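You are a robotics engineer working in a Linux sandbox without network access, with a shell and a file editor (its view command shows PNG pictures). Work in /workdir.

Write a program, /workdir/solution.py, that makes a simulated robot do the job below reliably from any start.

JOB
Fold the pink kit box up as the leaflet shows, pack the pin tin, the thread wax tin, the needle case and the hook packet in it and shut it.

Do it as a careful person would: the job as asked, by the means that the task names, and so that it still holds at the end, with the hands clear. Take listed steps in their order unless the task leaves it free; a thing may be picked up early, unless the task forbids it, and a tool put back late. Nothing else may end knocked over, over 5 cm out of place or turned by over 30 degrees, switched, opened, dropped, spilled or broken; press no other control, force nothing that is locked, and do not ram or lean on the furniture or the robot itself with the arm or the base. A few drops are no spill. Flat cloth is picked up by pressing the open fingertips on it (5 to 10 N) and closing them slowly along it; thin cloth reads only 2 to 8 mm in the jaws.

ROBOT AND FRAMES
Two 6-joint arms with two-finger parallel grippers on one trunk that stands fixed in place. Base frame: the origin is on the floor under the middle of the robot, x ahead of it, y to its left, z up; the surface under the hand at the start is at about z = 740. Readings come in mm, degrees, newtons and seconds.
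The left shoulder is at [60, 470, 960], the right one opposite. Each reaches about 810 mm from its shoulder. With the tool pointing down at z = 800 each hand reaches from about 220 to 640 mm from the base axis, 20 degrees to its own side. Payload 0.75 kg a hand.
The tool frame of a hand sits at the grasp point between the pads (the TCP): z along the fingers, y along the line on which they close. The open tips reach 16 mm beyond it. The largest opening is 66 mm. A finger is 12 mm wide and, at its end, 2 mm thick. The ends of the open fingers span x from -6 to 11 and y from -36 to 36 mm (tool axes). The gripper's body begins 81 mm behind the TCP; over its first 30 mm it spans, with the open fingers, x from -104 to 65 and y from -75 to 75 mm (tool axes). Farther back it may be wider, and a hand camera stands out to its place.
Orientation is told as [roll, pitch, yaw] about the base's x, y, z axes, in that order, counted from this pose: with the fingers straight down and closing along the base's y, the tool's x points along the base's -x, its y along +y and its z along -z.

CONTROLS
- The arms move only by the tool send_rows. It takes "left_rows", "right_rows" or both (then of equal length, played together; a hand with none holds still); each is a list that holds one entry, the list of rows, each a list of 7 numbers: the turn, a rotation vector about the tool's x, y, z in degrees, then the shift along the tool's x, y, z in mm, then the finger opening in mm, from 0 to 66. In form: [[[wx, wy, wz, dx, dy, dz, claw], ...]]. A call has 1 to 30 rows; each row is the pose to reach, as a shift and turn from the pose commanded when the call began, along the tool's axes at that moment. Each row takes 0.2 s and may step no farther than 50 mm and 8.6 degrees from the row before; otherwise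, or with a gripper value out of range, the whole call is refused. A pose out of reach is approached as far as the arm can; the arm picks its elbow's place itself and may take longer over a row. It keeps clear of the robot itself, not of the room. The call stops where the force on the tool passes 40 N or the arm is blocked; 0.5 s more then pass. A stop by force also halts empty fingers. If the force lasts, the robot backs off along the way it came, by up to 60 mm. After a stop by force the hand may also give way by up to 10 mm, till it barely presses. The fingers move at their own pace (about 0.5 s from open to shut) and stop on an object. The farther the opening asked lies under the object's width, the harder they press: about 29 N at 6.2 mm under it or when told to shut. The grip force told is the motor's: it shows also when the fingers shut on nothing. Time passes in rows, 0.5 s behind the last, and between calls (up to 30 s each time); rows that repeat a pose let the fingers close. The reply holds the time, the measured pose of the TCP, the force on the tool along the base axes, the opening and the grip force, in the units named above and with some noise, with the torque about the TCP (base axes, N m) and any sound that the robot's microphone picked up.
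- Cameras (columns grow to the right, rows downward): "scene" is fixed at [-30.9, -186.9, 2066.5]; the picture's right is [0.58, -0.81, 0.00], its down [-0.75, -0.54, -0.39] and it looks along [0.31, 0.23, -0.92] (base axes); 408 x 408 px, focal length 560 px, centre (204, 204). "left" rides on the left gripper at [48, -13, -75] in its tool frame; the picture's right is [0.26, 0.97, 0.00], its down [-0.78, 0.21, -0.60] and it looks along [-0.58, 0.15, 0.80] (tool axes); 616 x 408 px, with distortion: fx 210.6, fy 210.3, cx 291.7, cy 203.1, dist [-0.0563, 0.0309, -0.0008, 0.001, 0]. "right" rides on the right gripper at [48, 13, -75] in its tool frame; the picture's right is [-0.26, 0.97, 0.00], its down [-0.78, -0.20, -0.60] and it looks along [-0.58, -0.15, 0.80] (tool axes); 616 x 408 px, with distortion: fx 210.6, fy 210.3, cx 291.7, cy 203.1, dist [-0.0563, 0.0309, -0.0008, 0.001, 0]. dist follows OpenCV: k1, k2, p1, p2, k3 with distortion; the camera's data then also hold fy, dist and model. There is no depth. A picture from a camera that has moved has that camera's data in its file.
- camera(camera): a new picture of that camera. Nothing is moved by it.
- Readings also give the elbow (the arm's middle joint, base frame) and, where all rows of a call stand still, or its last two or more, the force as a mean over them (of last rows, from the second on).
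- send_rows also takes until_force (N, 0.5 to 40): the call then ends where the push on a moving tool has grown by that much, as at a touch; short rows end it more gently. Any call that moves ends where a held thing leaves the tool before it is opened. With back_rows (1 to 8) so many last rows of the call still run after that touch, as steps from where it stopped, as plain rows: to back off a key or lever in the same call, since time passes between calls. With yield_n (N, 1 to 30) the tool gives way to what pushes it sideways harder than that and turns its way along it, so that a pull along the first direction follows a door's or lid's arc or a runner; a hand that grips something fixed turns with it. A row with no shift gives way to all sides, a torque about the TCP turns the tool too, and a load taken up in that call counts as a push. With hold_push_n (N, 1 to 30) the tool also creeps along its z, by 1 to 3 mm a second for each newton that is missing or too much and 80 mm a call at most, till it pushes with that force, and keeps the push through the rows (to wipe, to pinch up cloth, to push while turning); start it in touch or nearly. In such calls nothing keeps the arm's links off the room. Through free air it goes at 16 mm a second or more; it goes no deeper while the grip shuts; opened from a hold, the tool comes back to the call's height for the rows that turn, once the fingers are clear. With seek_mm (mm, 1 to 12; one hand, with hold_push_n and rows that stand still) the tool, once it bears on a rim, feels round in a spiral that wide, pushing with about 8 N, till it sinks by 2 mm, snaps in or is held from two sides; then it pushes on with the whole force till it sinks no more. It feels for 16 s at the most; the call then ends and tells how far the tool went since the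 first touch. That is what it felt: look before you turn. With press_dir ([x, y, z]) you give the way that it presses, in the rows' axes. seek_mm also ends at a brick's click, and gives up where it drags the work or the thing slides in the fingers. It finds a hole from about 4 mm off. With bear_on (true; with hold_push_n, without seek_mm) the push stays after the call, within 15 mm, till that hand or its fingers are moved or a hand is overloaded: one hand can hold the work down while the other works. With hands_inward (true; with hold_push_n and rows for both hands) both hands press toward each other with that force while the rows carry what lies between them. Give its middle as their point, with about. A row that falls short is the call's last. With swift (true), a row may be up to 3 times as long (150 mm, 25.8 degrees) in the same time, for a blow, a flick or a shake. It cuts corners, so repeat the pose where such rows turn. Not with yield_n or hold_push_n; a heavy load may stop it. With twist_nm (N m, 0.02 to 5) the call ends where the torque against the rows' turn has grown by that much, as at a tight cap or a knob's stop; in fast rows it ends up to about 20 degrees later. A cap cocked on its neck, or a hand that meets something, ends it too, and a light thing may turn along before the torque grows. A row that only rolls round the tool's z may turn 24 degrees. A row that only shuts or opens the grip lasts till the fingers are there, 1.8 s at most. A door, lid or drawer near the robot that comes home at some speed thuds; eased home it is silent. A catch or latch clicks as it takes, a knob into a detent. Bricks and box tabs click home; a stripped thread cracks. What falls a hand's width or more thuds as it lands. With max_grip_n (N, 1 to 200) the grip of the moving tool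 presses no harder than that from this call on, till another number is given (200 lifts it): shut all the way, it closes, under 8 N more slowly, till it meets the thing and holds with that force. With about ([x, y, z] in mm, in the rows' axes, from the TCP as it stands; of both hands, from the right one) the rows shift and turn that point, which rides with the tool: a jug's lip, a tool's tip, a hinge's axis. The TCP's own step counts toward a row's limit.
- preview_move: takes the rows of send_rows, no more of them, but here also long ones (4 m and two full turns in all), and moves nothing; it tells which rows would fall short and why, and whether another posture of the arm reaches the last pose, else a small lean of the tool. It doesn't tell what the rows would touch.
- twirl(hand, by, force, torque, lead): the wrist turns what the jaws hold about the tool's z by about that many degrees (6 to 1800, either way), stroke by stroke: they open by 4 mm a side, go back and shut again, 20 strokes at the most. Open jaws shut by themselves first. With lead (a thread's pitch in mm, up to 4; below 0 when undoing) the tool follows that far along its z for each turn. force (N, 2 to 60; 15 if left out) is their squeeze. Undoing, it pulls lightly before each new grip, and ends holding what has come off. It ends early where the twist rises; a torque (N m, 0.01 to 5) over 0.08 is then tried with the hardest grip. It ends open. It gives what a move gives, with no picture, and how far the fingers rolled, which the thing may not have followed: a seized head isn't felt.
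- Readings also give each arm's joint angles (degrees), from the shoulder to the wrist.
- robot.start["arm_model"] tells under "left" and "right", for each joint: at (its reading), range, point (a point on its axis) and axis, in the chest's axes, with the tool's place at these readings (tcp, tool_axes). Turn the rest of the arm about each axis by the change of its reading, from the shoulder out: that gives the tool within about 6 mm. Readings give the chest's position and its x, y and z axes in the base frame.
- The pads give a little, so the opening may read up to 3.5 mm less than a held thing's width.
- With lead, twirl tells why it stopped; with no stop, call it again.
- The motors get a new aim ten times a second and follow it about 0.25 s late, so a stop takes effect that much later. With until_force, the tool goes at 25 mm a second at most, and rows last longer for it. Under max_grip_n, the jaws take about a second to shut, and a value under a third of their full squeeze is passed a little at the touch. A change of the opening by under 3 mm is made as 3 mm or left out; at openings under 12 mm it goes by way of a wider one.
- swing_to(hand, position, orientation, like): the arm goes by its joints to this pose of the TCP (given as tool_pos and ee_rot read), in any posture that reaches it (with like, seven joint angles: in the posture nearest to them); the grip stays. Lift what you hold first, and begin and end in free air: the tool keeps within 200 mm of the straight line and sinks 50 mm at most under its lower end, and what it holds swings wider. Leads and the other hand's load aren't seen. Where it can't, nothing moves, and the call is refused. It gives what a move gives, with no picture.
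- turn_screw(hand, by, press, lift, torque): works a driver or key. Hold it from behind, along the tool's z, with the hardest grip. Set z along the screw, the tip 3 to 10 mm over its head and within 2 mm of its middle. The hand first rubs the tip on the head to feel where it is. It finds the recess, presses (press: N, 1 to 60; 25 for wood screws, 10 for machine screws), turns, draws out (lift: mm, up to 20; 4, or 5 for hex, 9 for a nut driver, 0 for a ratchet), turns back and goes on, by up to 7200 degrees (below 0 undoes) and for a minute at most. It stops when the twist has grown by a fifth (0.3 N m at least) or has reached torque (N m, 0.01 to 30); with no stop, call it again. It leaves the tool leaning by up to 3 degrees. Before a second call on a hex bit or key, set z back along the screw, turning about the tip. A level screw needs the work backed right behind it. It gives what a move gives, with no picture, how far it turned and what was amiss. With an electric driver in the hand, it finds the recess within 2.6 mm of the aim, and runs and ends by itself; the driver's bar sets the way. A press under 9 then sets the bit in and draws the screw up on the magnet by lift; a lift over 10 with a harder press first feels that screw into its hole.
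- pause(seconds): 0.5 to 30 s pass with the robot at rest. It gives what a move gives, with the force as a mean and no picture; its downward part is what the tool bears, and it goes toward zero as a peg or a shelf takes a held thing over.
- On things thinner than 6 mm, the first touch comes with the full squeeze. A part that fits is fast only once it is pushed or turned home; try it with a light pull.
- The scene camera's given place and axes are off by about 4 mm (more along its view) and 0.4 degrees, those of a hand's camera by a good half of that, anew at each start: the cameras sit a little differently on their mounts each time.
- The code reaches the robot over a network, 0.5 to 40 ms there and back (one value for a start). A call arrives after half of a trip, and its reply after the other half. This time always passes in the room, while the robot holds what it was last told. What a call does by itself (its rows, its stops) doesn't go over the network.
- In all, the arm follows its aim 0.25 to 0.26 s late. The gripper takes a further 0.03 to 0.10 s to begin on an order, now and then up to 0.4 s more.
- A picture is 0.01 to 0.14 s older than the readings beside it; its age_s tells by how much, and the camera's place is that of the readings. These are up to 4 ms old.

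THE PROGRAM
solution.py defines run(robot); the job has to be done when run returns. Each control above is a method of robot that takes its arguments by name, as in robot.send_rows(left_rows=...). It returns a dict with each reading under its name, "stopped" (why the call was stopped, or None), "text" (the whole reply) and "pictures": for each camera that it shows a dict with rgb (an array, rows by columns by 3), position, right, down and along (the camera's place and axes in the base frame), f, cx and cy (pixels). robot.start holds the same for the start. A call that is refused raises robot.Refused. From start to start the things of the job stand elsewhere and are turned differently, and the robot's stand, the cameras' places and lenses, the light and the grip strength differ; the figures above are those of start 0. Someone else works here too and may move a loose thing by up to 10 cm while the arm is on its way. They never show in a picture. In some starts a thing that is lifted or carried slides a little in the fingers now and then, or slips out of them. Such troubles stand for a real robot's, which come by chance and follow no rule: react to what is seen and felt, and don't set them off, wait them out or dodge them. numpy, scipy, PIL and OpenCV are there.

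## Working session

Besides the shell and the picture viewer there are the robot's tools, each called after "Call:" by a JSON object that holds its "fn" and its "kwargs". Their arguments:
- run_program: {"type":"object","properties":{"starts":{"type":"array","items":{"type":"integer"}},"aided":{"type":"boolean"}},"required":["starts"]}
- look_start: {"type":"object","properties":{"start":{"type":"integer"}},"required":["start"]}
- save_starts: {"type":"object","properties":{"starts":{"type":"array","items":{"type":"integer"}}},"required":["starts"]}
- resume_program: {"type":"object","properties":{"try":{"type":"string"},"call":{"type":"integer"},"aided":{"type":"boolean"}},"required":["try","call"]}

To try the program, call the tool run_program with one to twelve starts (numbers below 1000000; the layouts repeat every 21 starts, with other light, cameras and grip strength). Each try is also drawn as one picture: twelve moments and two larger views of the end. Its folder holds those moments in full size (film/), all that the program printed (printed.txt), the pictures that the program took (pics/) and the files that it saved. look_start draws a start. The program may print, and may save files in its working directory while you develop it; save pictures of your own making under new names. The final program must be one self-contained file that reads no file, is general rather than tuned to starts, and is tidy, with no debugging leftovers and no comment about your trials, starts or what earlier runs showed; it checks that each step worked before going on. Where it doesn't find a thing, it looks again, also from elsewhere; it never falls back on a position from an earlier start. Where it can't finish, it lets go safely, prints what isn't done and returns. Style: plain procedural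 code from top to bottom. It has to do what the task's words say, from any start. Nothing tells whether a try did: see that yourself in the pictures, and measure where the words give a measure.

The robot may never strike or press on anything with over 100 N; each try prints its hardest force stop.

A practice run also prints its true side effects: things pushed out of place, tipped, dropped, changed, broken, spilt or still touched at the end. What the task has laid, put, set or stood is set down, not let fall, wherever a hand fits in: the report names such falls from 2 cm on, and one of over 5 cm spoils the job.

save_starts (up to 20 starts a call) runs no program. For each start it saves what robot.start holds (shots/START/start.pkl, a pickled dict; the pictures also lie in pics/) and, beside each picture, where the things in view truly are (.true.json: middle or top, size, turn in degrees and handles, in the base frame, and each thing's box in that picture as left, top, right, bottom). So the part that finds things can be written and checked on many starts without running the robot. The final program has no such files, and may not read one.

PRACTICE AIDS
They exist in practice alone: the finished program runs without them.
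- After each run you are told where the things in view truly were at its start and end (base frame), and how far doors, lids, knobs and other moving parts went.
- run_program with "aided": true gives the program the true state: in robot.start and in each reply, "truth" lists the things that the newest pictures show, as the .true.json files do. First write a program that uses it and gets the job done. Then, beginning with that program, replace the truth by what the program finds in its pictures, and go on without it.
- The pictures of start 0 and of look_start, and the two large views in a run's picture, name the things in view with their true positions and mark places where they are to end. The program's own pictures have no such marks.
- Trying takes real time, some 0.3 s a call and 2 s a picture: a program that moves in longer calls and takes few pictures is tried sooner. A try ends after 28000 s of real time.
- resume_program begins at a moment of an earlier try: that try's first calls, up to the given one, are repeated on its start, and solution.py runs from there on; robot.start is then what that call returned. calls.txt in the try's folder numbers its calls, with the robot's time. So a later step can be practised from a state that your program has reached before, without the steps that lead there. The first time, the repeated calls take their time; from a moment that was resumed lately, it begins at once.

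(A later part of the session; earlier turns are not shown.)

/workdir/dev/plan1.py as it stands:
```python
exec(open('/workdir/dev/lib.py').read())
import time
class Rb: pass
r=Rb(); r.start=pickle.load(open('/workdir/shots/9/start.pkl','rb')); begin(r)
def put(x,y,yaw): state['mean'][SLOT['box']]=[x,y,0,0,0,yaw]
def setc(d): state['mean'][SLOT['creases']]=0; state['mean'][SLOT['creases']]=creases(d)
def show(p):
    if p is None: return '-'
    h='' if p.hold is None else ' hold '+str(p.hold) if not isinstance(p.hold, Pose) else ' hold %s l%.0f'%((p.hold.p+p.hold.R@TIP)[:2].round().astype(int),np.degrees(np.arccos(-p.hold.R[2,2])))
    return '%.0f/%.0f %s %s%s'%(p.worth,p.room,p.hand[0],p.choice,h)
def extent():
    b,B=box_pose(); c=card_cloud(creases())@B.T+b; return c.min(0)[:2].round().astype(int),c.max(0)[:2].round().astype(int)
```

```bash
cd /workdir && wc -l src/*.py dev/*.py && cat src/a_head.py && cat dev/search.py
```

```text
   258 src/a_head.py
   434 src/b_vision.py
   261 src/c_motion.py
   393 src/d_strokes.py
   109 src/dbg.py
   381 src/e_steps.py
   117 src/f_pack.py
    84 src/g_close.py
   210 src/h_run.py
    55 dev/base0.py
    29 dev/cal0.py
    38 dev/cal1.py
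    42 dev/common.py
    53 dev/e.py
    77 dev/e_closing_053.py
    10 dev/ed.py
    28 dev/kin.py
     8 dev/lib.py
    27 dev/load.py
    11 dev/mk.py
    45 dev/mock.py
   106 dev/old_close.py
    12 dev/plan1.py
    15 dev/rect.py
    34 dev/search.py
    14 dev/servo.py
    16 dev/shape.py
    10 dev/sheet.py
     8 dev/show.py
    20 dev/stiff.py
   101 dev/v0.py
    14 dev/views.py
    32 dev/x_probe.py
  3052 total
"""Fold the pink kit box, pack the four notions in it and shut it."""
import re
from collections import namedtuple
from contextlib import suppress
from itertools import product

import cv2
import numpy as np
from scipy.ndimage import map_coordinates
from scipy.spatial import cKDTree
from scipy.spatial.distance import cdist
from scipy.spatial.transform import Rotation

TABLE = 740.0
HANDS = ("left", "right")
UP = np.array([0.0, 0.0, 1.0])
state = {}


class Trouble(Exception):
    """A step did not work and cannot be mended."""


class Mishap(Exception):
    """A stroke went wrong and may be tried again."""


# ---------------------------------------------------------------- geometry

def vec(*parts):
    return np.array(parts, float)


def unit(v):
    return np.asarray(v, float) / np.linalg.norm(v)


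def turn(rotvec):
    """Rotation matrix of a rotation vector in degrees."""
    return cv2.Rodrigues(np.radians(np.asarray(rotvec, float)))[0]


def rotvec(R):
    return Rotation.from_matrix(R).as_rotvec(degrees=True)


def rot_y(deg):
    c, s = np.cos(np.radians(deg)), np.sin(np.radians(deg))
    return np.array([[c, 0, s], [0, 1, 0], [-s, 0, c]])


def rot_z(deg):
    c, s = np.cos(np.radians(deg)), np.sin(np.radians(deg))
    return np.array([[c, -s, 0], [s, c, 0], [0, 0, 1]])


def wrap(deg):
    return (deg + 180) % 360 - 180


def tool_axes(along, closing):
    """Tool axes with the fingers along one direction, closing as near as may be along another."""
    z = unit(along)
    y = unit(closing - z * (z @ closing))
    return np.stack([np.cross(y, z), y, z], 1)


# ---------------------------------------------------------------- the arms

SIDE = {"left": 1, "right": -1}
UPPER_ARM, ELBOW_OFFSET, FOREARM, WRIST = 300.0, 59.55, 300.0, 199.7


def shoulder(hand):
    return vec(60, 470 * SIDE[hand], 960)


def forward(hand, q):
    """Pose of the TCP at the six joint angles q."""
    s = -SIDE[hand]
    upper = rot_z(s * q[0]) @ rot_y(q[1])
    fore = upper @ rot_y(q[2])
    R = fore @ rot_z(s * q[3]) @ rot_y(q[4]) @ rot_z(s * q[5])
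    return shoulder(hand) + upper @ vec(ELBOW_OFFSET, 0, UPPER_ARM) + FOREARM * fore[:, 2] + WRIST * R[:, 2], R


def inverse(hand, p, R):
    """Joint angles for a pose of the TCP; beyond reach, those of the stretched arm."""
    s = -SIDE[hand]
    w = p - WRIST * R[:, 2] - shoulder(hand)
    upper, offset = np.hypot(UPPER_ARM, ELBOW_OFFSET), np.arctan2(ELBOW_OFFSET, UPPER_ARM)
    bend = np.arccos(np.clip((w @ w - upper ** 2 - FOREARM ** 2) / (2 * upper * FOREARM), -1, 1))
    lift = np.arctan2(np.hypot(w[0], w[1]), w[2]) - np.arctan2(FOREARM * np.sin(bend), upper + FOREARM * np.cos(bend))
    waist, lift, elbow = np.degrees([np.arctan2(w[1], w[0]), lift - offset, bend + offset])
    M = (rot_z(waist) @ rot_y(lift + elbow)).T @ R
    roll, pitch, spin = np.degrees([np.arctan2(M[1, 2], M[0, 2]), np.arccos(np.clip(M[2, 2], -1, 1)),
                                    np.arctan2(M[2, 1], -M[2, 0])])
    return vec(s * waist, lift, elbow, s * roll, pitch, s * spin)


def joint_margin(hand, p, R):
    """Degrees by which a pose stays inside the joint ranges and away from the arm's singular postures."""
    q = inverse(hand, p, R)
    return min(68 - q[1], (q[2] - 42) / 2, 170 - q[2], 170 - abs(q[3]), q[4] - 10, 124 - q[4], 172 - abs(q[5]))


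# ---------------------------------------------------------------- the hands

TIP = vec(2.8, 0, 16)


def fingertip(finger, claw):
    """Middle of a fingertip's inner edge in the tool frame; finger is +1 or -1, or 0 for the point between them."""
    return TIP + vec(0, finger * claw / 2, 0)


def finger_edges(finger, claw):
    """Points along the four long edges of a finger, or of both."""
    tip = np.array([(-2, 0, 16), (7.5, 0, 16), (-2, 2.3, 16), (7.5, 2.3, 16)])
    root = np.array([(-23, 3, -44), (27, 3, -44), (-20, 27, -44), (22, 27, -44)])
    points = (tip + (root - tip) * np.linspace(0, 1, 61)[:, None, None]).reshape(-1, 3) + vec(0, claw / 2, 0)
    return np.vstack([points * [1, s, 1] for s in ([finger] if finger else [-1, 1])])


FINGER_BALLS = np.array([(2.8, 1.5, 12, 5), (2.8, 4, 0, 9), (8, 8, -15, 11), (-4, 8, -15, 11), (14, 14, -38, 16),
                         (-12, 14, -38, 16), (8, 15, -60, 18), (-8, 15, -60, 18)])
BODY_BALLS = np.array([(x, y, -82, 20) for x in (-10, 10) for y in (-62, -35, 0, 35, 62)] + [
    (-12, 0, -113, 33), (-55, 0, -120, 16), (-80, 0, -115, 30), (-100, 0, -112, 31), (50, 13, -79, 18),
    (50, -13, -79, 18), (0, 0, -150, 38), (0, 0, -195, 40)])
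FINGERS = 2 * len(FINGER_BALLS)


def hand_balls(hand, p, R, claw):
    """Centres and radii of balls that cover the fingers (they come first), the gripper and the forearm."""
    finger = FINGER_BALLS + [0, claw / 2, 0, 0]
    balls = np.vstack([finger, finger * [1, -1, 1, 1], BODY_BALLS])
    q = inverse(hand, p, R)
    forearm = rot_z(-SIDE[hand] * q[0]) @ rot_y(q[1] + q[2])[:, 2]
    return (np.vstack([balls[:, :3] @ R.T + p, p - WRIST * R[:, 2] - np.outer([50, 100, 150, 200], forearm)]),
            np.r_[balls[:, 3], 32, 32, 35, 35])


def gap_between(a, b):
    return (cdist(a[0], b[0]) - a[1][:, None] - b[1]).min()


# ---------------------------------------------------------------- the blank

CARD = 2.8


def both_halves(half):
    return half + [(-x, y) for x, y in half[::-1]]


def blank_panels():
    """Each panel's parent, a point of its crease, its direction from the crease and its outline, lying flat.

    The box frame has its origin under the middle of the floor and its y toward the lid."""
    panels = {
        "floor": (None, None, None, both_halves([(96.4, -71.6), (96.4, 71.6)])),
        "front": ("floor", (0, -71.6), (0, -1), both_halves([(96.4, -119.7), (96.4, -71.6)])),
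        "rim": ("front", (0, -119.7), (0, -1), both_halves([(94.2, -126.4), (94.6, -119.7)])),
        "inner": ("rim", (0, -126.4), (0, -1), both_halves(
            [(36, -170.9), (37.7, -173.7), (69.8, -173.7), (71.5, -170.9), (91.4, -170.9), (94.2, -126.4)])),
        "back": ("floor", (0, 71.6), (0, 1), both_halves([(96.4, 71.6), (96.4, 119.7)])),
        "lid": ("back", (0, 119.7), (0, 1), both_halves([(92, 119.7), (92, 252.7)])),
        "flap": ("lid", (0, 252.7), (0, 1), both_halves([(87.8, 252.7), (76.3, 292.2)]))}
    pairs = {
        "side": ("floor", (96.4, 0), (1, 0), [(96.4, -68.3), (144.4, -68.3), (144.4, 68.3), (96.4, 68.3)]),
        "front ear": ("side", (0, -68.3), (0, -1),
                      [(99.7, -126.6), (133, -126.6), (142.9, -106.7), (142.9, -68.3), (99.7, -68.3)]),
        "back ear": ("side", (0, 68.3), (0, 1),
                     [(99.7, 68.3), (142.9, 68.3), (142.9, 103.3), (133, 122.6), (99.7, 122.6)]),
        "wing": ("lid", (92, 0), (1, 0),
                 [(92, 124.3), (102, 127.5), (109.5, 132.7), (116, 140), (132.2, 171), (132.2, 229.6), (92, 245.8)])}
    for s in (-1, 1):
        for name, (parent, crease, way, outline) in pairs.items():
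            panels[name, s] = ((parent, s) if parent in pairs else parent, (s * crease[0], crease[1]),
                               (s * way[0], way[1]), [(s * x, y) for x, y in outline][::s])
    return panels


PANELS = blank_panels()
NAMES = list(PANELS)
INDEX = {name: i for i, name in enumerate(NAMES)}


def blank_samples():
    """A map of the flat blank (half millimetres), and points with tangents along every outline and slot."""
    layout = np.full((1000, 640), -1, np.int16)
    slots = [[(s * x, y) for x, y in [(35.2, -67), (35.2, -62.8), (71.5, -62.8), (71.5, -67)]][::s] for s in (-1, 1)]
    rows = []
    for i, outline in [(i, PANELS[name][3]) for i, name in enumerate(NAMES)] + [(-1, slot) for slot in slots]:
        outline = np.array(outline, float)
        cv2.fillPoly(layout, [np.round((outline + [160, 190]) * 32).astype(np.int32)], i, shift=4)
        for a, b in zip(outline, np.roll(outline, -1, 0)):
            n = max(1, int(np.linalg.norm(b - a) / 2))
            rows += [(max(i, 0), *(a + (b - a) * (k + 0.5) / n), 0, *unit(b - a), 0) for k in range(n)]
    rows = np.array(rows)
    return layout, rows[:, 0].astype(int), rows[:, 1:4], rows[:, 4:7]


def carried_by(name):
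    return [] if name == "floor" else [name] + carried_by(PANELS[name][0])


LAYOUT, EDGE_PANEL, EDGE_POINT, EDGE_TANGENT = blank_samples()
MOVED_BY = np.array([[crease in carried_by(name) for crease in NAMES] for name in NAMES], int)


def panel_frames(angles):
    """For each panel the turn and shift that take it from the flat blank to its place in the box frame.

    The panel that lies on the mat, the base, keeps its place."""
    R, t = np.zeros((len(NAMES), 3, 3)), np.zeros((len(NAMES), 3))
    R[0], t[0] = np.eye(3), UP * CARD / 2
    for i in range(1, len(NAMES)):
        parent, crease, way, _ = PANELS[NAMES[i]]
        j, fold, c = INDEX[parent], turn(vec(way[1], -way[0], 0) * angles[i]), vec(*crease, 0)
        R[i], t[i] = R[j] @ fold, t[j] + R[j] @ (c - fold @ c)
    base = INDEX[state["base"]]
    return R[base].T @ R, (t - t[base]) @ R[base] + t[0]


def panel_at(x, y):
    """Number of the panel at points of the flat blank, or -1."""
    return LAYOUT[np.clip((y + 190) * 2 + 0.5, 0, 999).astype(int), np.clip((x + 160) * 2 + 0.5, 0, 639).astype(int)]


CUT_EDGE = panel_at(*(EDGE_POINT + 1.5 * np.cross(EDGE_TANGENT, UP))[:, :2].T) < 0


def cast(frames, origin, rays):
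    """How far along each ray it first meets the card (inf where it does not)."""
    depth = np.full(len(rays), np.inf)
    for i, (R, t) in enumerate(zip(*frames)):
        o, d = (origin - t) @ R, rays @ R
        for face in (-CARD / 2, CARD / 2):
            k = (face - o[2]) / np.where(abs(d[:, 2]) < 1e-9, 1e-9, d[:, 2])
            hit = (panel_at(o[0] + k * d[:, 0], o[1] + k * d[:, 1]) == i) & (k > 0)
            depth = np.where(hit, np.minimum(depth, k), depth)
    return depth


def card_cloud(angles, without=()):
    """Points that cover the card, but for some panels, in the box frame."""
    x, y = (grid.ravel() for grid in np.meshgrid(np.arange(-144, 145, 6.0), np.arange(-170, 292, 6.0)))
    panel = np.r_[panel_at(x, y), EDGE_PANEL[::2]]
    keep = ~np.isin(panel, [-1] + [INDEX[name] for name in without])
    R, t = panel_frames(angles)
    return np.einsum("nij,nj->ni", R[panel[keep]], np.vstack([np.c_[x, y, 0 * x], EDGE_POINT[::2]])[keep]) + t[panel[keep]]


def panel_point(angles, name, spot):
    """Where a spot of the flat blank lies in the box frame, and the axes of its panel."""
    R, t = (part[INDEX[name]] for part in panel_frames(angles))
    return R @ vec(*spot, 0) + t, R
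exec(open('/workdir/dev/plan1.py').read())
def say(*a): pass
TRUTH={}
def board(y=283,yaw=12):
    state["things"]={BOARD:(vec(455,y,740),yaw)}
    for n,(d,a) in {"pin tin":((68,40),0),"thread wax tin":((70,-40),0),"needle case":((-5,0),90),"hook packet":((-78,0),90)}.items():
        state["things"][n]=(vec(455,y,748)+rot_z(yaw)@vec(*d,0),yaw+a)
board()
def shape_before(right,k,lifted=(43,5,22)):
    n=1 if right else -1; d={}
    seq=[{("side",n):82},{("side",-n):82},{("front ear",-n):82},{("front ear",n):82},{("back ear",n):82},{("back ear",-n):82},
      dict(zip(("front","rim","inner"),lifted)),{"front":37,"rim":8,"inner":52},{**ROLLED,"rim":85,"inner":95},{"back":38},{"flap":70},{("wing",-1):96},{("wing",1):96}]
    for e in seq[:k]: d.update(e)
    setc(d); state["base"]="back" if 10<=k<=13 else "floor"; state["clicks"]=2*(k>8)
OPT={}
def ev(a):
    right,k,pl=a; put(*pl); shape_before(right,k,**OPT); pl=vec(*pl)
    gap=clear_of_things(pl)[1]-pl[1]; rc=room_for_card(pl)
    if rc<2: return -9,gap,'x'
    p=job_steps(right)[k].plan()
    return (-9,gap,'-') if p is None else (max(-9,round(p.room if not OPT.get('w') else p.worth)),gap,p.hand[0])
def grid(right,ks,xs,ys,yaws):
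    from multiprocessing import Pool
    L=[(right,k,p) for p in product(xs,ys,yaws) for k in ks]
    with Pool(2) as P: R=dict(zip([l[1:] for l in L],P.map(ev,L,1)))
    print("right" if right else "left",ks,"cols: yaw",yaws,"x",list(xs))
    cell=lambda p:"%3d%s%s"%(min(R[k,p][0] for k in ks),R[ks[0],p][2],"*" if R[ks[0],p][1]<0 else " ")
    for y in ys: print("%5d"%y,"|".join("".join(cell((x,y,a)) for x in xs) for a in yaws),flush=True)
def usual():
    from multiprocessing import Pool
    L=[(r,k,job_steps(r)[k].place or job_steps(r)[k-1].place) for r in (False,True) for k in range(19)]
    with Pool(2) as P: R=P.map(ev,L,1)
    for r in (0,1): print(" ".join(f"{k}:{R[19*r+k][0]}{R[19*r+k][2]}{'*'*(R[19*r+k][1]<0)}" for k in range(19)))
np.set_printoptions(legacy="1.25")
```

```bash
cd /workdir && cat src/c_motion.py
```

```text
# ---------------------------------------------------------------- moving
# The joints are springs with friction: each is led by its friction's width in the way it is going,
# and aimed beyond its place by as much as makes the fingertips push with the force that is wanted.

FRICTION = vec(0.12, 0.88, 0.38, 0.2, 0.27, 0.2)
STIFFNESS = vec(145, 210, 320, 35, 80, 8)
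Pose = namedtuple("Pose", "p R claw force", defaults=(np.zeros(3),))


def begin(robot):
    state.clear()
    state["robot"], state["reply"], state["clicks"], state["inset"] = robot, robot.start, 0, 0
    for hand in HANDS:
        restart_command(hand)
        state["claw", hand] = float(np.clip(robot.start[hand + "_gripper_width"], 0, 66))
    begin_estimate(robot.start)


def read_joints(hand):
    return inverse(hand, *read_pose(state["reply"], hand))


def restart_command(hand):
    state["command", hand] = read_pose(state["reply"], hand)
    state["aim", hand], state["force", hand] = read_joints(hand), np.zeros(3)
    state["lead", hand], state["bias", hand], state["hold", hand] = np.zeros(6), np.zeros(6), None
    state["strained", hand] = False


def hand_pose(hand):
    """Where the hand truly is."""
    return Pose(*true_from_read(hand, *read_pose(state["reply"], hand)), state["reply"][hand + "_gripper_width"])


def aimed_pose(hand):
    """Where the hand was last sent."""
    return Pose(*true_from_read(hand, *forward(hand, state["aim", hand])), state["claw", hand], state["force", hand])


def joints_for(hand, pose):
    """The joint readings at which the hand truly has this pose."""
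    q = inverse(hand, pose.p, pose.R)
    return q - joint_error(hand, q - joint_error(hand, q, state["mean"]), state["mean"])


def give(hand, q, force):
    """By how many degrees each joint gives while the fingertips push with this force."""
    if not force.any():
        return np.zeros(6)
    tips = [p + R @ TIP for p, R in (forward(hand, q + step) for step in np.vstack([np.zeros(6), np.eye(6) / 100]))]
    return np.degrees(np.degrees((tips[1:] - tips[0]) @ force / 10) / STIFFNESS)


def between(a, b, step, degrees):
    """Evenly spaced poses from a (left out) to b."""
    swing = rotvec(a.R.T @ b.R)
    n = int(np.ceil(max(1e-6, np.linalg.norm(b.p - a.p) / step, np.linalg.norm(swing) / degrees,
                        np.linalg.norm(b.force - a.force) / 4)))
    return [Pose(a.p + (b.p - a.p) * k, a.R @ turn(swing * k), a.claw + (b.claw - a.claw) * k,
                 a.force + (b.force - a.force) * k) for k in np.arange(1, n + 1) / n]


def send(tracks, **options):
    """Play tracks of (joint readings, opening, force) for one hand or both."""
    rows = {hand: [Pose(*state["command", hand], state["claw", hand])] for hand in tracks}
    last = {hand: state["aim", hand] + give(hand, state["aim", hand], state["force", hand]) for hand in tracks}
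    for k in range(max(map(len, tracks.values()))):
        steps = {}
        for hand, track in tracks.items():
            q, claw, force = track[min(k, len(track) - 1)]
            state["aim", hand], state["claw", hand], state["force", hand] = q, float(np.clip(claw, 0, 66)), force
            state["strained", hand] |= force.any()
            q = q + give(hand, q, force)
            state["lead", hand], last[hand] = np.clip(state["lead", hand] + 12 * (q - last[hand]), -FRICTION, FRICTION), q
            target = Pose(*forward(hand, q + state["lead", hand] - state["bias", hand]), state["claw", hand])
            steps[hand] = between(rows[hand][-1], target, 48, 8.4)
        for hand, poses in steps.items():
            rows[hand] += poses + poses[-1:] * (max(map(len, steps.values())) - len(poses))
    for hand in tracks:
        reset(SLOT[hand, "play"], 0, PLAY)
    play({hand: rows[hand][1:] for hand in tracks}, options)


def play(rows, options):
    """Send rows of read poses; card that merely slides out from between open fingers does not end the move."""
    while any(rows.values()):
        arguments, done = {}, 30
        for hand in rows:
            (p, R), part = state["command", hand], rows[hand][:done]
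            arguments[hand + "_rows"] = [[np.r_[rotvec(R.T @ row.R), (row.p - p) @ R, np.clip(row.claw, 0, 66)].tolist()
                                          for row in part]]
            state["command", hand] = part[-1][:2]
        reply = state["reply"] = state["robot"].send_rows(**arguments, **options)
        state["clicks"] += "".join(re.findall(r"heard.*", reply["text"])).count("click")
        slid = re.search(r"row (\d+).*left the tool", reply["stopped"] or "")
        short = re.search(r"out of reach.*?row (\d+)", reply["text"])
        if slid and len(rows) == 1 and part[int(slid[1]) - 1].claw > 3:
            done = int(slid[1])
            state["command", hand] = read_pose(reply, hand)
            rows[hand][done:done] = between(Pose(*state["command", hand], part[done - 1].claw), part[done - 1], 48, 8.4)
        elif reply["stopped"] or short:
            for hand in rows:
                restart_command(hand)
                state["strained", hand] = True
                if not reply["stopped"]:
                    state["command", hand] = rows[hand][int(short[1]) - 1][:2]
            raise Mishap(reply["stopped"] or "the arm fell short")
        rows = {hand: rows[hand][done:] for hand in rows}


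def renew_command(hand):
    """Rows count from the arm's last command, which may creep under strain: state it anew, in free air."""
    p, R = state["command", hand]
    orientation = Rotation.from_matrix(R @ np.diag([-1.0, 1.0, -1.0])).as_euler("xyz", degrees=True)
    drift = read_pose(state["reply"], hand)
    with suppress(state["robot"].Refused):
        state["reply"] = state["robot"].swing_to(hand=hand, position=p.tolist(), orientation=orientation.tolist(),
                                                 like=state["reply"][hand + "_joint angles"])
        state["strained", hand] = False
    say("drift", hand, read_pose(state["reply"], hand)[0] - drift[0], state["strained", hand]) if state["strained", hand] or np.linalg.norm(read_pose(state["reply"], hand)[0] - drift[0]) > 2.5 else None


def line_track(hand, poses, step, degrees=4):
    last, track = aimed_pose(hand), []
    for pose in poses:
        track += [(joints_for(hand, at), at.claw, at.force) for at in between(last, pose, step, degrees)]
        last = pose
    return track


def move(hand, *poses, step=10, degrees=4, **options):
    """Move along straight lines."""
    send({hand: line_track(hand, poses, step, degrees)}, **options)


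def glide(hand, *poses):
    """Move along straight lines through free air, and learn by how much the arm ends off its aim."""
    move(hand, *poses)
    state["bias", hand] += 0.8 * (read_joints(hand) - state["aim", hand])


def joint_path(hand, poses):
    """Poses along a way that is straight in the joints between the given ones."""
    path = []
    for a, b in zip(poses, poses[1:]):
        q0, q1 = inverse(hand, a.p, a.R), inverse(hand, b.p, b.R)
        rough = [forward(hand, q0 + (q1 - q0) * k / 6) for k in range(7)]
        n = 1 + int(sum(max(np.linalg.norm(v[0] - u[0]) / 30, np.linalg.norm(rotvec(u[1].T @ v[1])) / 7)
                        for u, v in zip(rough, rough[1:])))
        path += [Pose(*forward(hand, q0 + (q1 - q0) * k), a.claw + (b.claw - a.claw) * k) for k in np.arange(1, n + 1) / n]
    return path


def swing(hand, *poses):
    """Move through free air, ending gently."""
    path = joint_path(hand, [aimed_pose(hand), *poses])
    path[-1:] = between(([aimed_pose(hand)] + path)[-2], path[-1], 10, 3)
    send({hand: [(joints_for(hand, pose), pose.claw, pose.force) for pose in path]})
    state["bias", hand] += 0.5 * (read_joints(hand) - state["aim", hand])


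def set_claw(hand, claw, limit=200):
    send({hand: [(state["aim", hand], claw, state["force", hand])] * 2}, max_grip_n=limit)


def take_view(camera):
    return make_view(camera, state["robot"].camera(camera=camera)["pictures"][camera], state["reply"])


def look(camera):
    """Take a picture and bring the estimate up to date with it."""
    view = take_view(camera)
    view["fit"] = best_fit(view)
    if view["fit"].share < 0.62:
        raise Mishap("the box does not look as expected")
    adopt(view["fit"])
    return view


# ---------------------------------------------------------------- finding room

PLATFORM_EDGE, PLATFORM_TOP = 183.0, 835.0
LEAFLET_FOOT, LEAFLET_FACE, LEAFLET_HALF = vec(615, 0, TABLE), vec(-0.84, 0, 0.545), 240.0


def other(hand):
    return HANDS[hand == "left"]


def leaning(spin, lean, toward):
    """Tool axes: the fingers down, turned by spin, then tipped by lean so that they point toward a heading."""
    return turn(rot_z(toward) @ vec(0, -lean, 0)) @ rot_z(spin) @ np.diag([-1.0, 1.0, -1.0])


def parked(hand):
    return Pose(vec(270, 370 * SIDE[hand], 1010), leaning(0, 0, 0), 66)


def room_from_platform(balls):
    c, r = balls
    return (np.hypot(np.maximum(c[:, 0] - PLATFORM_EDGE, 0), np.maximum(c[:, 2] - PLATFORM_TOP, 0)) - r).min()


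def room_around(hand, pose, balls):
    """Clearance from the leaflet, of all but the fingers from the table, and from the robot's platform,
    which the arm also avoids with its command."""
    (c, r), room = balls, room_from_platform(balls)
    if room < 50 + 3 * np.linalg.norm(pose.force):
        q = joints_for(hand, pose)
        room = min(room, room_from_platform(hand_balls(hand, *forward(hand, q + give(hand, q, pose.force)), pose.claw)))
    leaflet = np.maximum((c - LEAFLET_FOOT) @ LEAFLET_FACE, abs(c[:, 1]) - LEAFLET_HALF) - r
    return min(room, leaflet.min(), (c[:, 2] - r)[FINGERS:].min() - TABLE)


def card_tree(shapes, without=()):
    """A search tree over the raised card at some sets of crease angles, and over the things around it."""
    b, B = box_pose()
    cloud = np.vstack([card_cloud(angles, [name for name in without if name in INDEX]) for angles in shapes])
    things = [thing_cloud(name) for name in state["things"] if name not in without]
    return cKDTree(np.vstack([cloud[cloud[:, 2] > 6] @ B.T + b, -100 * UP, *things]))


def room_from_card(balls, tree, first=0):
    return (tree.query(balls[0][first:])[0] - balls[1][first:]).min()


def travel(hand, pose):
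    """Bring a hand through free air to a pose, by the most direct way that has room."""
    if state["strained", hand]:
        renew_command(hand)
    start, tree = aimed_pose(hand)._replace(force=np.zeros(3)), card_tree([creases()])
    rest = hand_balls(other(hand), *hand_pose(other(hand))[:3])

    def room(at):
        balls = hand_balls(hand, *at[:3])
        low = (balls[0][:, 2] - balls[1]).min() - TABLE
        return min(room_around(hand, at, balls), gap_between(balls, rest) - 8, room_from_card(balls, tree), low,
                   4 * joint_margin(hand, at.p, at.R) + 25)

    def via(at, rise, out):
        return at._replace(p=at.p + UP * rise + unit((shoulder(hand) - at.p) * [1, 1, 0]) * out)

    ways = [[pose]] + [[via(start, *shift), via(pose, *shift), pose] for shift in (
        (40, 0), (80, 0), (50, 60), (120, 30), (110, 110), (200, 60))]
    ways += [[via(start, *shift), parked(hand), via(pose, *shift), pose] for shift in ((60, 20), (150, 40))]
    enough, widest = min(18, room(start) - 1, room(pose) - 1), (-np.inf, None)
    for way in ways:
        widest = max(widest, (min(map(room, joint_path(hand, [start, *way]))), way), key=lambda entry: entry[0])
        if widest[0] >= enough:
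            break
    if widest[0] < min(enough, 0):
        raise Mishap(f"the {hand} hand finds no free way")
    swing(hand, *widest[1])


def park(*hands):
    for hand in hands or HANDS:
        if np.linalg.norm(aimed_pose(hand).p - parked(hand).p) > 15:
            travel(hand, parked(hand))
```

```bash
cd /workdir && cat src/d_strokes.py
```

```text
# ---------------------------------------------------------------- strokes
# A stroke's poses are made in the box frame, so that they follow each new look at the box.

ELASTIC_BEND = 16.0
FULL_BEND = 142.0
KEPT_SHARE = 0.58
CREASE_MOMENT = 1.2
DOUBLE_WALL = 6.7
FREE = cKDTree([-1000 * UP])
Plan = namedtuple("Plan", "worth room hand choice hold balls")


def from_box(pose, place=None):
    b, B = place or box_pose()
    return Pose(b + B @ pose.p, B @ pose.R, pose.claw, B @ pose.force)


def to_box(pose):
    b, B = box_pose()
    return Pose((pose.p - b) @ B, B.T @ pose.R, pose.claw, pose.force @ B)


def stroke(hand, *poses, **options):
    move(hand, *map(from_box, poses), **options)


def raised(pose, rise):
    return pose._replace(p=pose.p + UP * rise, force=np.zeros(3))


def withdrawn(pose, way):
    return pose._replace(p=pose.p - pose.R[:, 2] * way, force=np.zeros(3))


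def tip_at(point, R, finger, claw, force=np.zeros(3)):
    """The pose with a fingertip over a point and its lowest corner at that point's height."""
    p = point - R @ fingertip(finger, claw)
    p[2] = point[2] - (finger_edges(finger, claw) @ R[2]).min()
    return Pose(p, R, claw, force)


def pinching(angles, name, spot, way, flip, claw):
    """The pose with the fingers on both faces of a panel, pointing along a way of the blank, their tips at a spot."""
    point, F = panel_point(angles, name, spot)
    R = F @ tool_axes(vec(*way, 0), flip * UP)
    return Pose(point + F[:, 2] * DOUBLE_WALL / 2 * (name == "front") - R @ TIP, R, claw)


def rate(hand, options, obstacles, count):
    """The best of some options (cost, choice, poses) for one hand; each pose has its trees for body and fingers."""
    plans = []
    for cost, choice, poses in options:
        poses = [from_box(pose) for pose in poses]
        room, filled = min(25, 2 * min(joint_margin(hand, pose.p, pose.R) for pose in poses) + 6), []
        if room > -10 and len(poses) > 1 and abs(np.diff([inverse(hand, pose.p, pose.R) for pose in poses], axis=0)).max() > 130:
            continue
        for pose, (body, fingers) in zip(poses, obstacles):
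            if room > -10:
                filled.append(hand_balls(hand, *pose[:3]))
                room = min(room, room_around(hand, pose, filled[-1]) + 5, room_from_card(filled[-1], body, FINGERS) + 5,
                           2 * room_from_card(filled[-1], fingers) + 12)
        if room > -10:
            plans.append(Plan(room - cost, room, hand, choice, None, tuple(map(np.concatenate, zip(*filled)))))
    return sorted(plans, key=lambda plan: -plan.worth)[:count]


def presses(*spots):
    """Ways to press shut fingertips on spots of the flat card, the first spots and the upright ways first."""
    def options(hand):
        (b, B), held = box_pose(), state["hold", hand]
        heading = np.degrees(np.arctan2(*((b - shoulder(hand)) @ B)[1::-1]))
        if held is not None and cdist(spots, [(held.p + held.R @ TIP)[:2]]).min() < 1:
            yield -8, held, [held]
        for k, spot in enumerate(spots):
            for lean, toward in [(0, 0)] + list(product((15, 25, 35, 45), (-60, -30, 0, 30, 60))):
                for spin in range(0, 360, 45):
                    pose = tip_at(vec(*spot, CARD), leaning(spin, lean, heading + toward), 0, 0)
                    yield k + lean / 15, pose, [pose._replace(force=-18 * UP)]

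    return options


def plan_stroke(options, shapes, touched, holds=None, held=()):
    """Choose a hand and an option, and for the other hand one of its ways to hold the box."""
    obstacles = [(card_tree([shape]), card_tree([shape], touched)) for shape in shapes]
    swept, plans = [(card_tree([creases(), *shapes]), card_tree([creases(), *shapes], held))], []
    for hand in HANDS:
        works = rate(hand, options, obstacles, 16)
        if holds is None:
            plans += works
        elif works:
            for work, hold in product(works, rate(other(hand), holds(other(hand)), swept, 150)):
                room = min(work.room, hold.room, 0.7 * gap_between(work.balls, hold.balls))
                cost = work.room - work.worth + hold.room - hold.worth
                plans.append(work._replace(worth=room - cost, room=room, hold=hold.choice))
    return best(plans)


def best(plans):
    return max(filter(None, plans), key=lambda plan: plan.worth, default=None)


def hold_down(hand, pose, force=-12 * UP):
    """Press shut fingertips on the flat card."""
    travel(hand, from_box(raised(pose, 60)))
    look(hand)
    stroke(hand, raised(pose, 8), pose._replace(force=-5 * UP))
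    move(hand, hand_pose(hand)._replace(claw=0, force=box_pose()[1] @ force))
    state["hold", hand] = pose


def land_on_wall(hand, pose, force):
    """Set the fingertips on the narrow top of the double wall, and press on it."""
    travel(hand, from_box(withdrawn(raised(pose, 12), 40)))
    look(hand)
    glide(hand, from_box(raised(pose, 12)))
    look(hand)
    stroke(hand, raised(pose, 4), pose._replace(force=-6 * UP), step=4)
    tell(hand, "landed")
    if hand_pose(hand).p[2] < from_box(pose).p[2] - 9:
        raise Mishap("the fingertips missed the wall's top")
    move(hand, hand_pose(hand)._replace(claw=pose.claw, force=box_pose()[1] @ force))


def let_up(*hands):
    for hand in hands or HANDS:
        if state["hold", hand] is not None:
            here, state["hold", hand] = hand_pose(hand)._replace(claw=0), None
            move(hand, here, raised(here, 60), step=15)


def get_ready(plan, force=-10 * UP):
    """Have the other hand hold the card down as a plan wants it, unless it does so already."""
    if state["hold", other(plan.hand)] is not plan.hold:
        let_up()
        park(plan.hand)
        hold_down(other(plan.hand), plan.hold, force)


def expect(name, value, spread):
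    reset(SLOT["creases"][[INDEX[name]]], value, spread)


def box_was_touched():
    loosen(SLOT["box"], [5, 5, 0, 0, 0, 2.5])
    bent = SLOT["creases"][(creases() > 15) | (np.arange(len(NAMES)) == INDEX["lid"]) & (angle("back") > 15)]
    loosen(bent, np.sqrt(np.maximum(4 - state["cov"][bent, bent], 0)))


def room_of(plan):
    return -10 if plan is None else plan.room


def chosen(plan):
    if room_of(plan) < 0:
        raise Mishap("the hands have no room")
    say(plan_line(plan))
    return plan


def dwell(seconds):
    """Keep a crease bent, so that it takes its set."""
    state["reply"] = state["robot"].pause(seconds=seconds)


def slack(pose):
    return pose._replace(force=np.zeros(3))


# ---------------------------------------------------------------- lifting a panel off the mat
# One leaning finger of the open hand takes the free edge up: first with its very tip, by friction,
# until the crease has a set, and then from beneath.

LIFT_CLAW, PRISE_LEAN = 56.0, 11.0
Edge = namedtuple("Edge", "crease panel spot width")


def lifted(edge, bend):
    """Crease angles while an edge is lifted: the creases between it and the one that folds give a little."""
    _, hinge, out, _ = PANELS[edge.crease]
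    length = (vec(*edge.spot) - hinge) @ out
    changed = {name: angle(name) + ELASTIC_BEND * load(edge, bend) * (vec(*edge.spot) - PANELS[name][1]) @ out / length
               for name in carried_by(edge.panel)[:-len(carried_by(edge.crease))]}
    return creases({**changed, edge.crease: bend})


def load(edge, bend):
    """The share of its first stiffness with which a crease resists a bend."""
    return np.interp(bend - angle(edge.crease), [0, ELASTIC_BEND, 60], [0, 1, 0.7])


def carrying(edge, bend, lean, finger, under, squeeze=0):
    """The pose in which a finger bears the edge, its tip so far under it and squeezing it toward the crease."""
    shape, out = lifted(edge, bend), vec(*PANELS[edge.crease][2], 0)
    point, F = panel_point(shape, edge.panel, edge.spot)
    R, claw = turn(np.cross(UP, out) * lean) @ tool_axes(-UP, finger * out), np.interp(bend, [100, 125], [LIFT_CLAW, 14])
    chord = (point - panel_point(shape, edge.crease, PANELS[edge.crease][1])[0]) @ np.stack([out, UP], 1)
    lift = load(edge, bend) * CREASE_MOMENT * edge.width / np.linalg.norm(chord)
    force = unit(chord) @ (lift * np.stack([UP, -out]) - squeeze * np.stack([out, UP]))
    corner = point - F[:, 2] * CARD / 2
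    if under == 0:
        return tip_at(corner, R, finger, claw, force)
    tip = corner + under * (R[:, 2] if F[:, 2] @ R[:, 2] < 0 else -F @ out)
    return Pose(tip - R @ fingertip(finger, claw), R, claw, force)


def plan_lift(edge, top, holds):
    bends = (0, 20, 50, 95, top)
    options = [(abs(lean - 25) / 4, (edge, lean, finger),
                [carrying(edge, bend, lean if bend else PRISE_LEAN, finger, 10 * (bend > 0)) for bend in bends])
               for lean in (15, 20, 25) for finger in (-1, 1)]
    return plan_stroke(options, [lifted(edge, bend) for bend in bends],
                       [name for name in NAMES if edge.crease in carried_by(name)], holds)


def gap_under(edge):
    return panel_point(creases(), edge.panel, edge.spot)[0][2] - CARD / 2


def prise_up(hand, edge, finger, squeeze):
    """Slide a fingertip over the mat until the gripper's motor feels the edge, and take that up by friction."""
    out, at = vec(*PANELS[edge.crease][2], 0), carrying(edge, 0, PRISE_LEAN, finger, 0)
    outside = at._replace(p=at.p + 8 * out)
    glide(hand, from_box(raised(outside, 12)))
    stroke(hand, raised(outside, 5), outside._replace(force=-5 * UP), step=6)
    for push in squeeze + vec(2, 3.5, 5):
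        stroke(hand, at._replace(p=at.p - 3 * out, force=-4 * UP - push * out), step=3)
        tell(hand, f"push {push}", finger)
        if state["reply"][hand + "_grip_force"] > squeeze:
            break
    arc = [carrying(edge, bend, PRISE_LEAN, finger, 0, push) for bend in np.linspace(0, 39, 14)]
    stroke(hand, *(pose._replace(p=pose.p - (3 + k / 4) * out) for k, pose in enumerate(arc)), step=5)
    tell(hand, "prised", finger)
    lag = from_box(arc[-2]).p[2] - hand_pose(hand).p[2]
    if lag > 2:
        move(hand, aimed_pose(hand)._replace(p=aimed_pose(hand).p + lag * UP - 2 * box_pose()[1] @ out), step=3)
        tell(hand, "more", finger)
    stroke(hand, *(slack(pose._replace(p=pose.p + 4 * out)) for pose in arc[:5:-3]), raised(outside._replace(p=at.p + 12 * out), 18))


def lift_edge(plan, top, squeeze):
    """Take an edge off the mat and carry it up till its crease is bent to the top angle; the other hand holds."""
    hand, (edge, lean, finger), out = plan.hand, plan.choice, vec(*PANELS[plan.choice[0].crease][2], 0)

    def beside(lean, under):
        at = slack(carrying(edge, angle(edge.crease), lean, finger, under))
        return at._replace(p=at.p + 10 * out)

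    travel(hand, from_box(raised(beside(PRISE_LEAN, 0), 25)))
    look(hand)
    for harder in (0, 1, 2):
        if gap_under(edge) < 5.5:
            prise_up(hand, edge, finger, squeeze + harder)
            box_was_touched()
            expect(edge.crease, 8, 8)
            look(hand)
    if gap_under(edge) < 4:
        raise Mishap("the edge slips off the finger")
    under = min(10, gap_under(edge) - 1)
    stroke(hand, beside(lean, under), *(
        carrying(edge, bend, lean, finger, np.interp(bend, [40, 60], [under, 11]), np.interp(bend, [30, 60], [4, 0]))
        for bend in np.linspace(angle(edge.crease), top, int(top / 7))))
    box_was_touched()


def ease_off(plan, top):
    """Let a carried panel spring back, and draw the hand away."""
    edge, lean, finger = plan.choice
    way = [slack(carrying(edge, bend, lean, finger, 11)) for bend in np.linspace(top, KEPT_SHARE * top - 10, 7)]
    stroke(plan.hand, *way, withdrawn(way[-1], 50), step=20)
    expect(edge.crease, KEPT_SHARE * top, 8)


# ---------------------------------------------------------------- pinching

def plan_pinch(name, grips, shapes, holds=None):
    """Choose among grips (cost, spot, way) on a panel that is to take some shapes."""
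    options = [(cost, (spot, way, flip), [pinching(shape, name, spot, way, flip, 20) for shape in shapes])
               for cost, spot, way in grips for flip in (-1, 1)]
    return plan_stroke(options, shapes, [name, PANELS[name][0]], holds)


def take_hold(hand, name, grip):
    travel(hand, from_box(withdrawn(pinching(creases(), name, *grip, 36), 55)))
    look(hand)
    around = pinching(creases(), name, *grip, 36)
    stroke(hand, withdrawn(around, 40), around)
    set_claw(hand, 0)
    if not 0.3 < state["reply"][hand + "_gripper_width"] < 14:
        raise Mishap("the fingers missed the card")


def let_go(hand):
    set_claw(hand, 30)
    move(hand, withdrawn(aimed_pose(hand), 60), step=15)


# ---------------------------------------------------------------- moving the box

def placed(x, y, yaw):
    return vec(x, y, TABLE), rot_z(yaw)


def way_to(goal):
    """Places of the box from where it is to a goal (x, y, yaw)."""
    now = box_place()
    shift = np.r_[goal[:2] - now[:2], wrap(goal[2] - now[2])]
    n = int(max(np.linalg.norm(shift[:2]) / 20, abs(shift[2]) / 5)) + 2
    return [now + shift * k / n for k in range(n + 1)]


def box_is_at(goal):
    return np.linalg.norm(goal[:2] - box_place()[:2]) < 10 and abs(wrap(goal[2] - box_place()[2])) < 3


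def along_way(pose, goal):
    """A pose that rides with the box, as it is at the start, the middle and the end of the way to a goal."""
    way = way_to(goal)
    return [to_box(from_box(pose, placed(*place))) for place in (way[0], way[len(way) // 2], way[-1])]


def clear_of_things(goal):
    """A goal, shifted to the right until the card there keeps off the board and the notions outside the box."""
    goal, card = vec(*goal), card_cloud(creases())
    things = cKDTree(np.vstack([thing_cloud(name)[:, :2] for name in state["things"] if support_at(state["things"][name][0]) != TABLE + CARD] + [(0, 2000)]))
    card = (card[card[:, 2] < 30] @ rot_z(goal[2]).T)[:, :2]
    for _ in range(30):
        goal[1] -= 3 * (things.query(card + goal[:2])[0].min() < 12)
    return goal


def room_for_card(goal):
    """Clearance of the card at a goal from the robot's platform and from the leaflet."""
    b, B = placed(*goal)
    card = card_cloud(creases()) @ B.T + b
    leaflet = np.maximum((card - LEAFLET_FOOT) @ LEAFLET_FACE, abs(card[:, 1]) - LEAFLET_HALF)
    return min(room_from_platform((card, 0)), leaflet.min())


def plan_drag(goal):
    """A press on either end of the flat blank for either hand."""
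    ends = [(0, 200), (0, 260)], [(0, -30), (0, -95), (0, -150)]
    tree, plans = card_tree([creases()]), []
    for hand, spots in zip(HANDS, ends[::-1] if lid_to_the_right() else ends):
        options = [(cost, pose, along_way(pressed, goal)) for cost, pose, (pressed,) in presses(*spots)(hand)]
        plans += rate(hand, options, [(tree, tree)] * 3, 1)
    return plans[0]._replace(room=min(plan.room for plan in plans), hold=plans[1].choice) if len(plans) == 2 else None


def drag_blank(plan, goal):
    """Press the fingertips of both hands on the flat blank and draw it over the mat toward a goal."""
    holds = {"left": plan.choice, "right": plan.hold}
    for hand in HANDS:
        hold_down(hand, holds[hand], -9 * UP)
    way = way_to(goal)
    push = 4 * unit(np.r_[(way[-1] - way[0])[:2], 1e-6]) - 9 * UP
    send({hand: [(joints_for(hand, from_box(holds[hand], placed(*place))), 0, push) for place in way] for hand in HANDS})
    let_up()
    box_is_near(0.8 * way[-1] + 0.2 * way[0], 6 + np.linalg.norm(way[-1] - way[0]) / 6)
    look("right")
    look("left")


def lid_to_the_right():
    return bool(abs(wrap(box_place()[2])) > 90)


def wall_parts(name):
    return ["front", "rim", "inner", ("front ear", -1), ("front ear", 1)] if name == "front" else [name]


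def plan_slide(grips, goal):
    plans, trees = [], {name: card_tree([creases()], wall_parts(name)) for name in {grip[1] for grip in grips}}
    for hand, (cost, name, spot, way), flip in product(HANDS, grips, (-1, 1)):
        poses = along_way(pinching(creases(), name, spot, way, flip, 20), goal)
        plans += rate(hand, [(cost, (name, (spot, way, flip)), poses)], [(trees[name],) * 2] + [(FREE, FREE)] * 2, 1)
    return best(plans)


def slide_pinched(hand, pose, goal):
    move(hand, *(from_box(pose, placed(*place)) for place in way_to(goal)), step=25)
    box_is_near(goal, 6)


def slide_box(plan, goal):
    """Pinch a raised wall and slide the box to a goal."""
    park(other(plan.hand))
    take_hold(plan.hand, *plan.choice)
    slide_pinched(plan.hand, pinching(creases(), plan.choice[0], *plan.choice[1], 0), goal)
    let_go(plan.hand)
    look(plan.hand)
```

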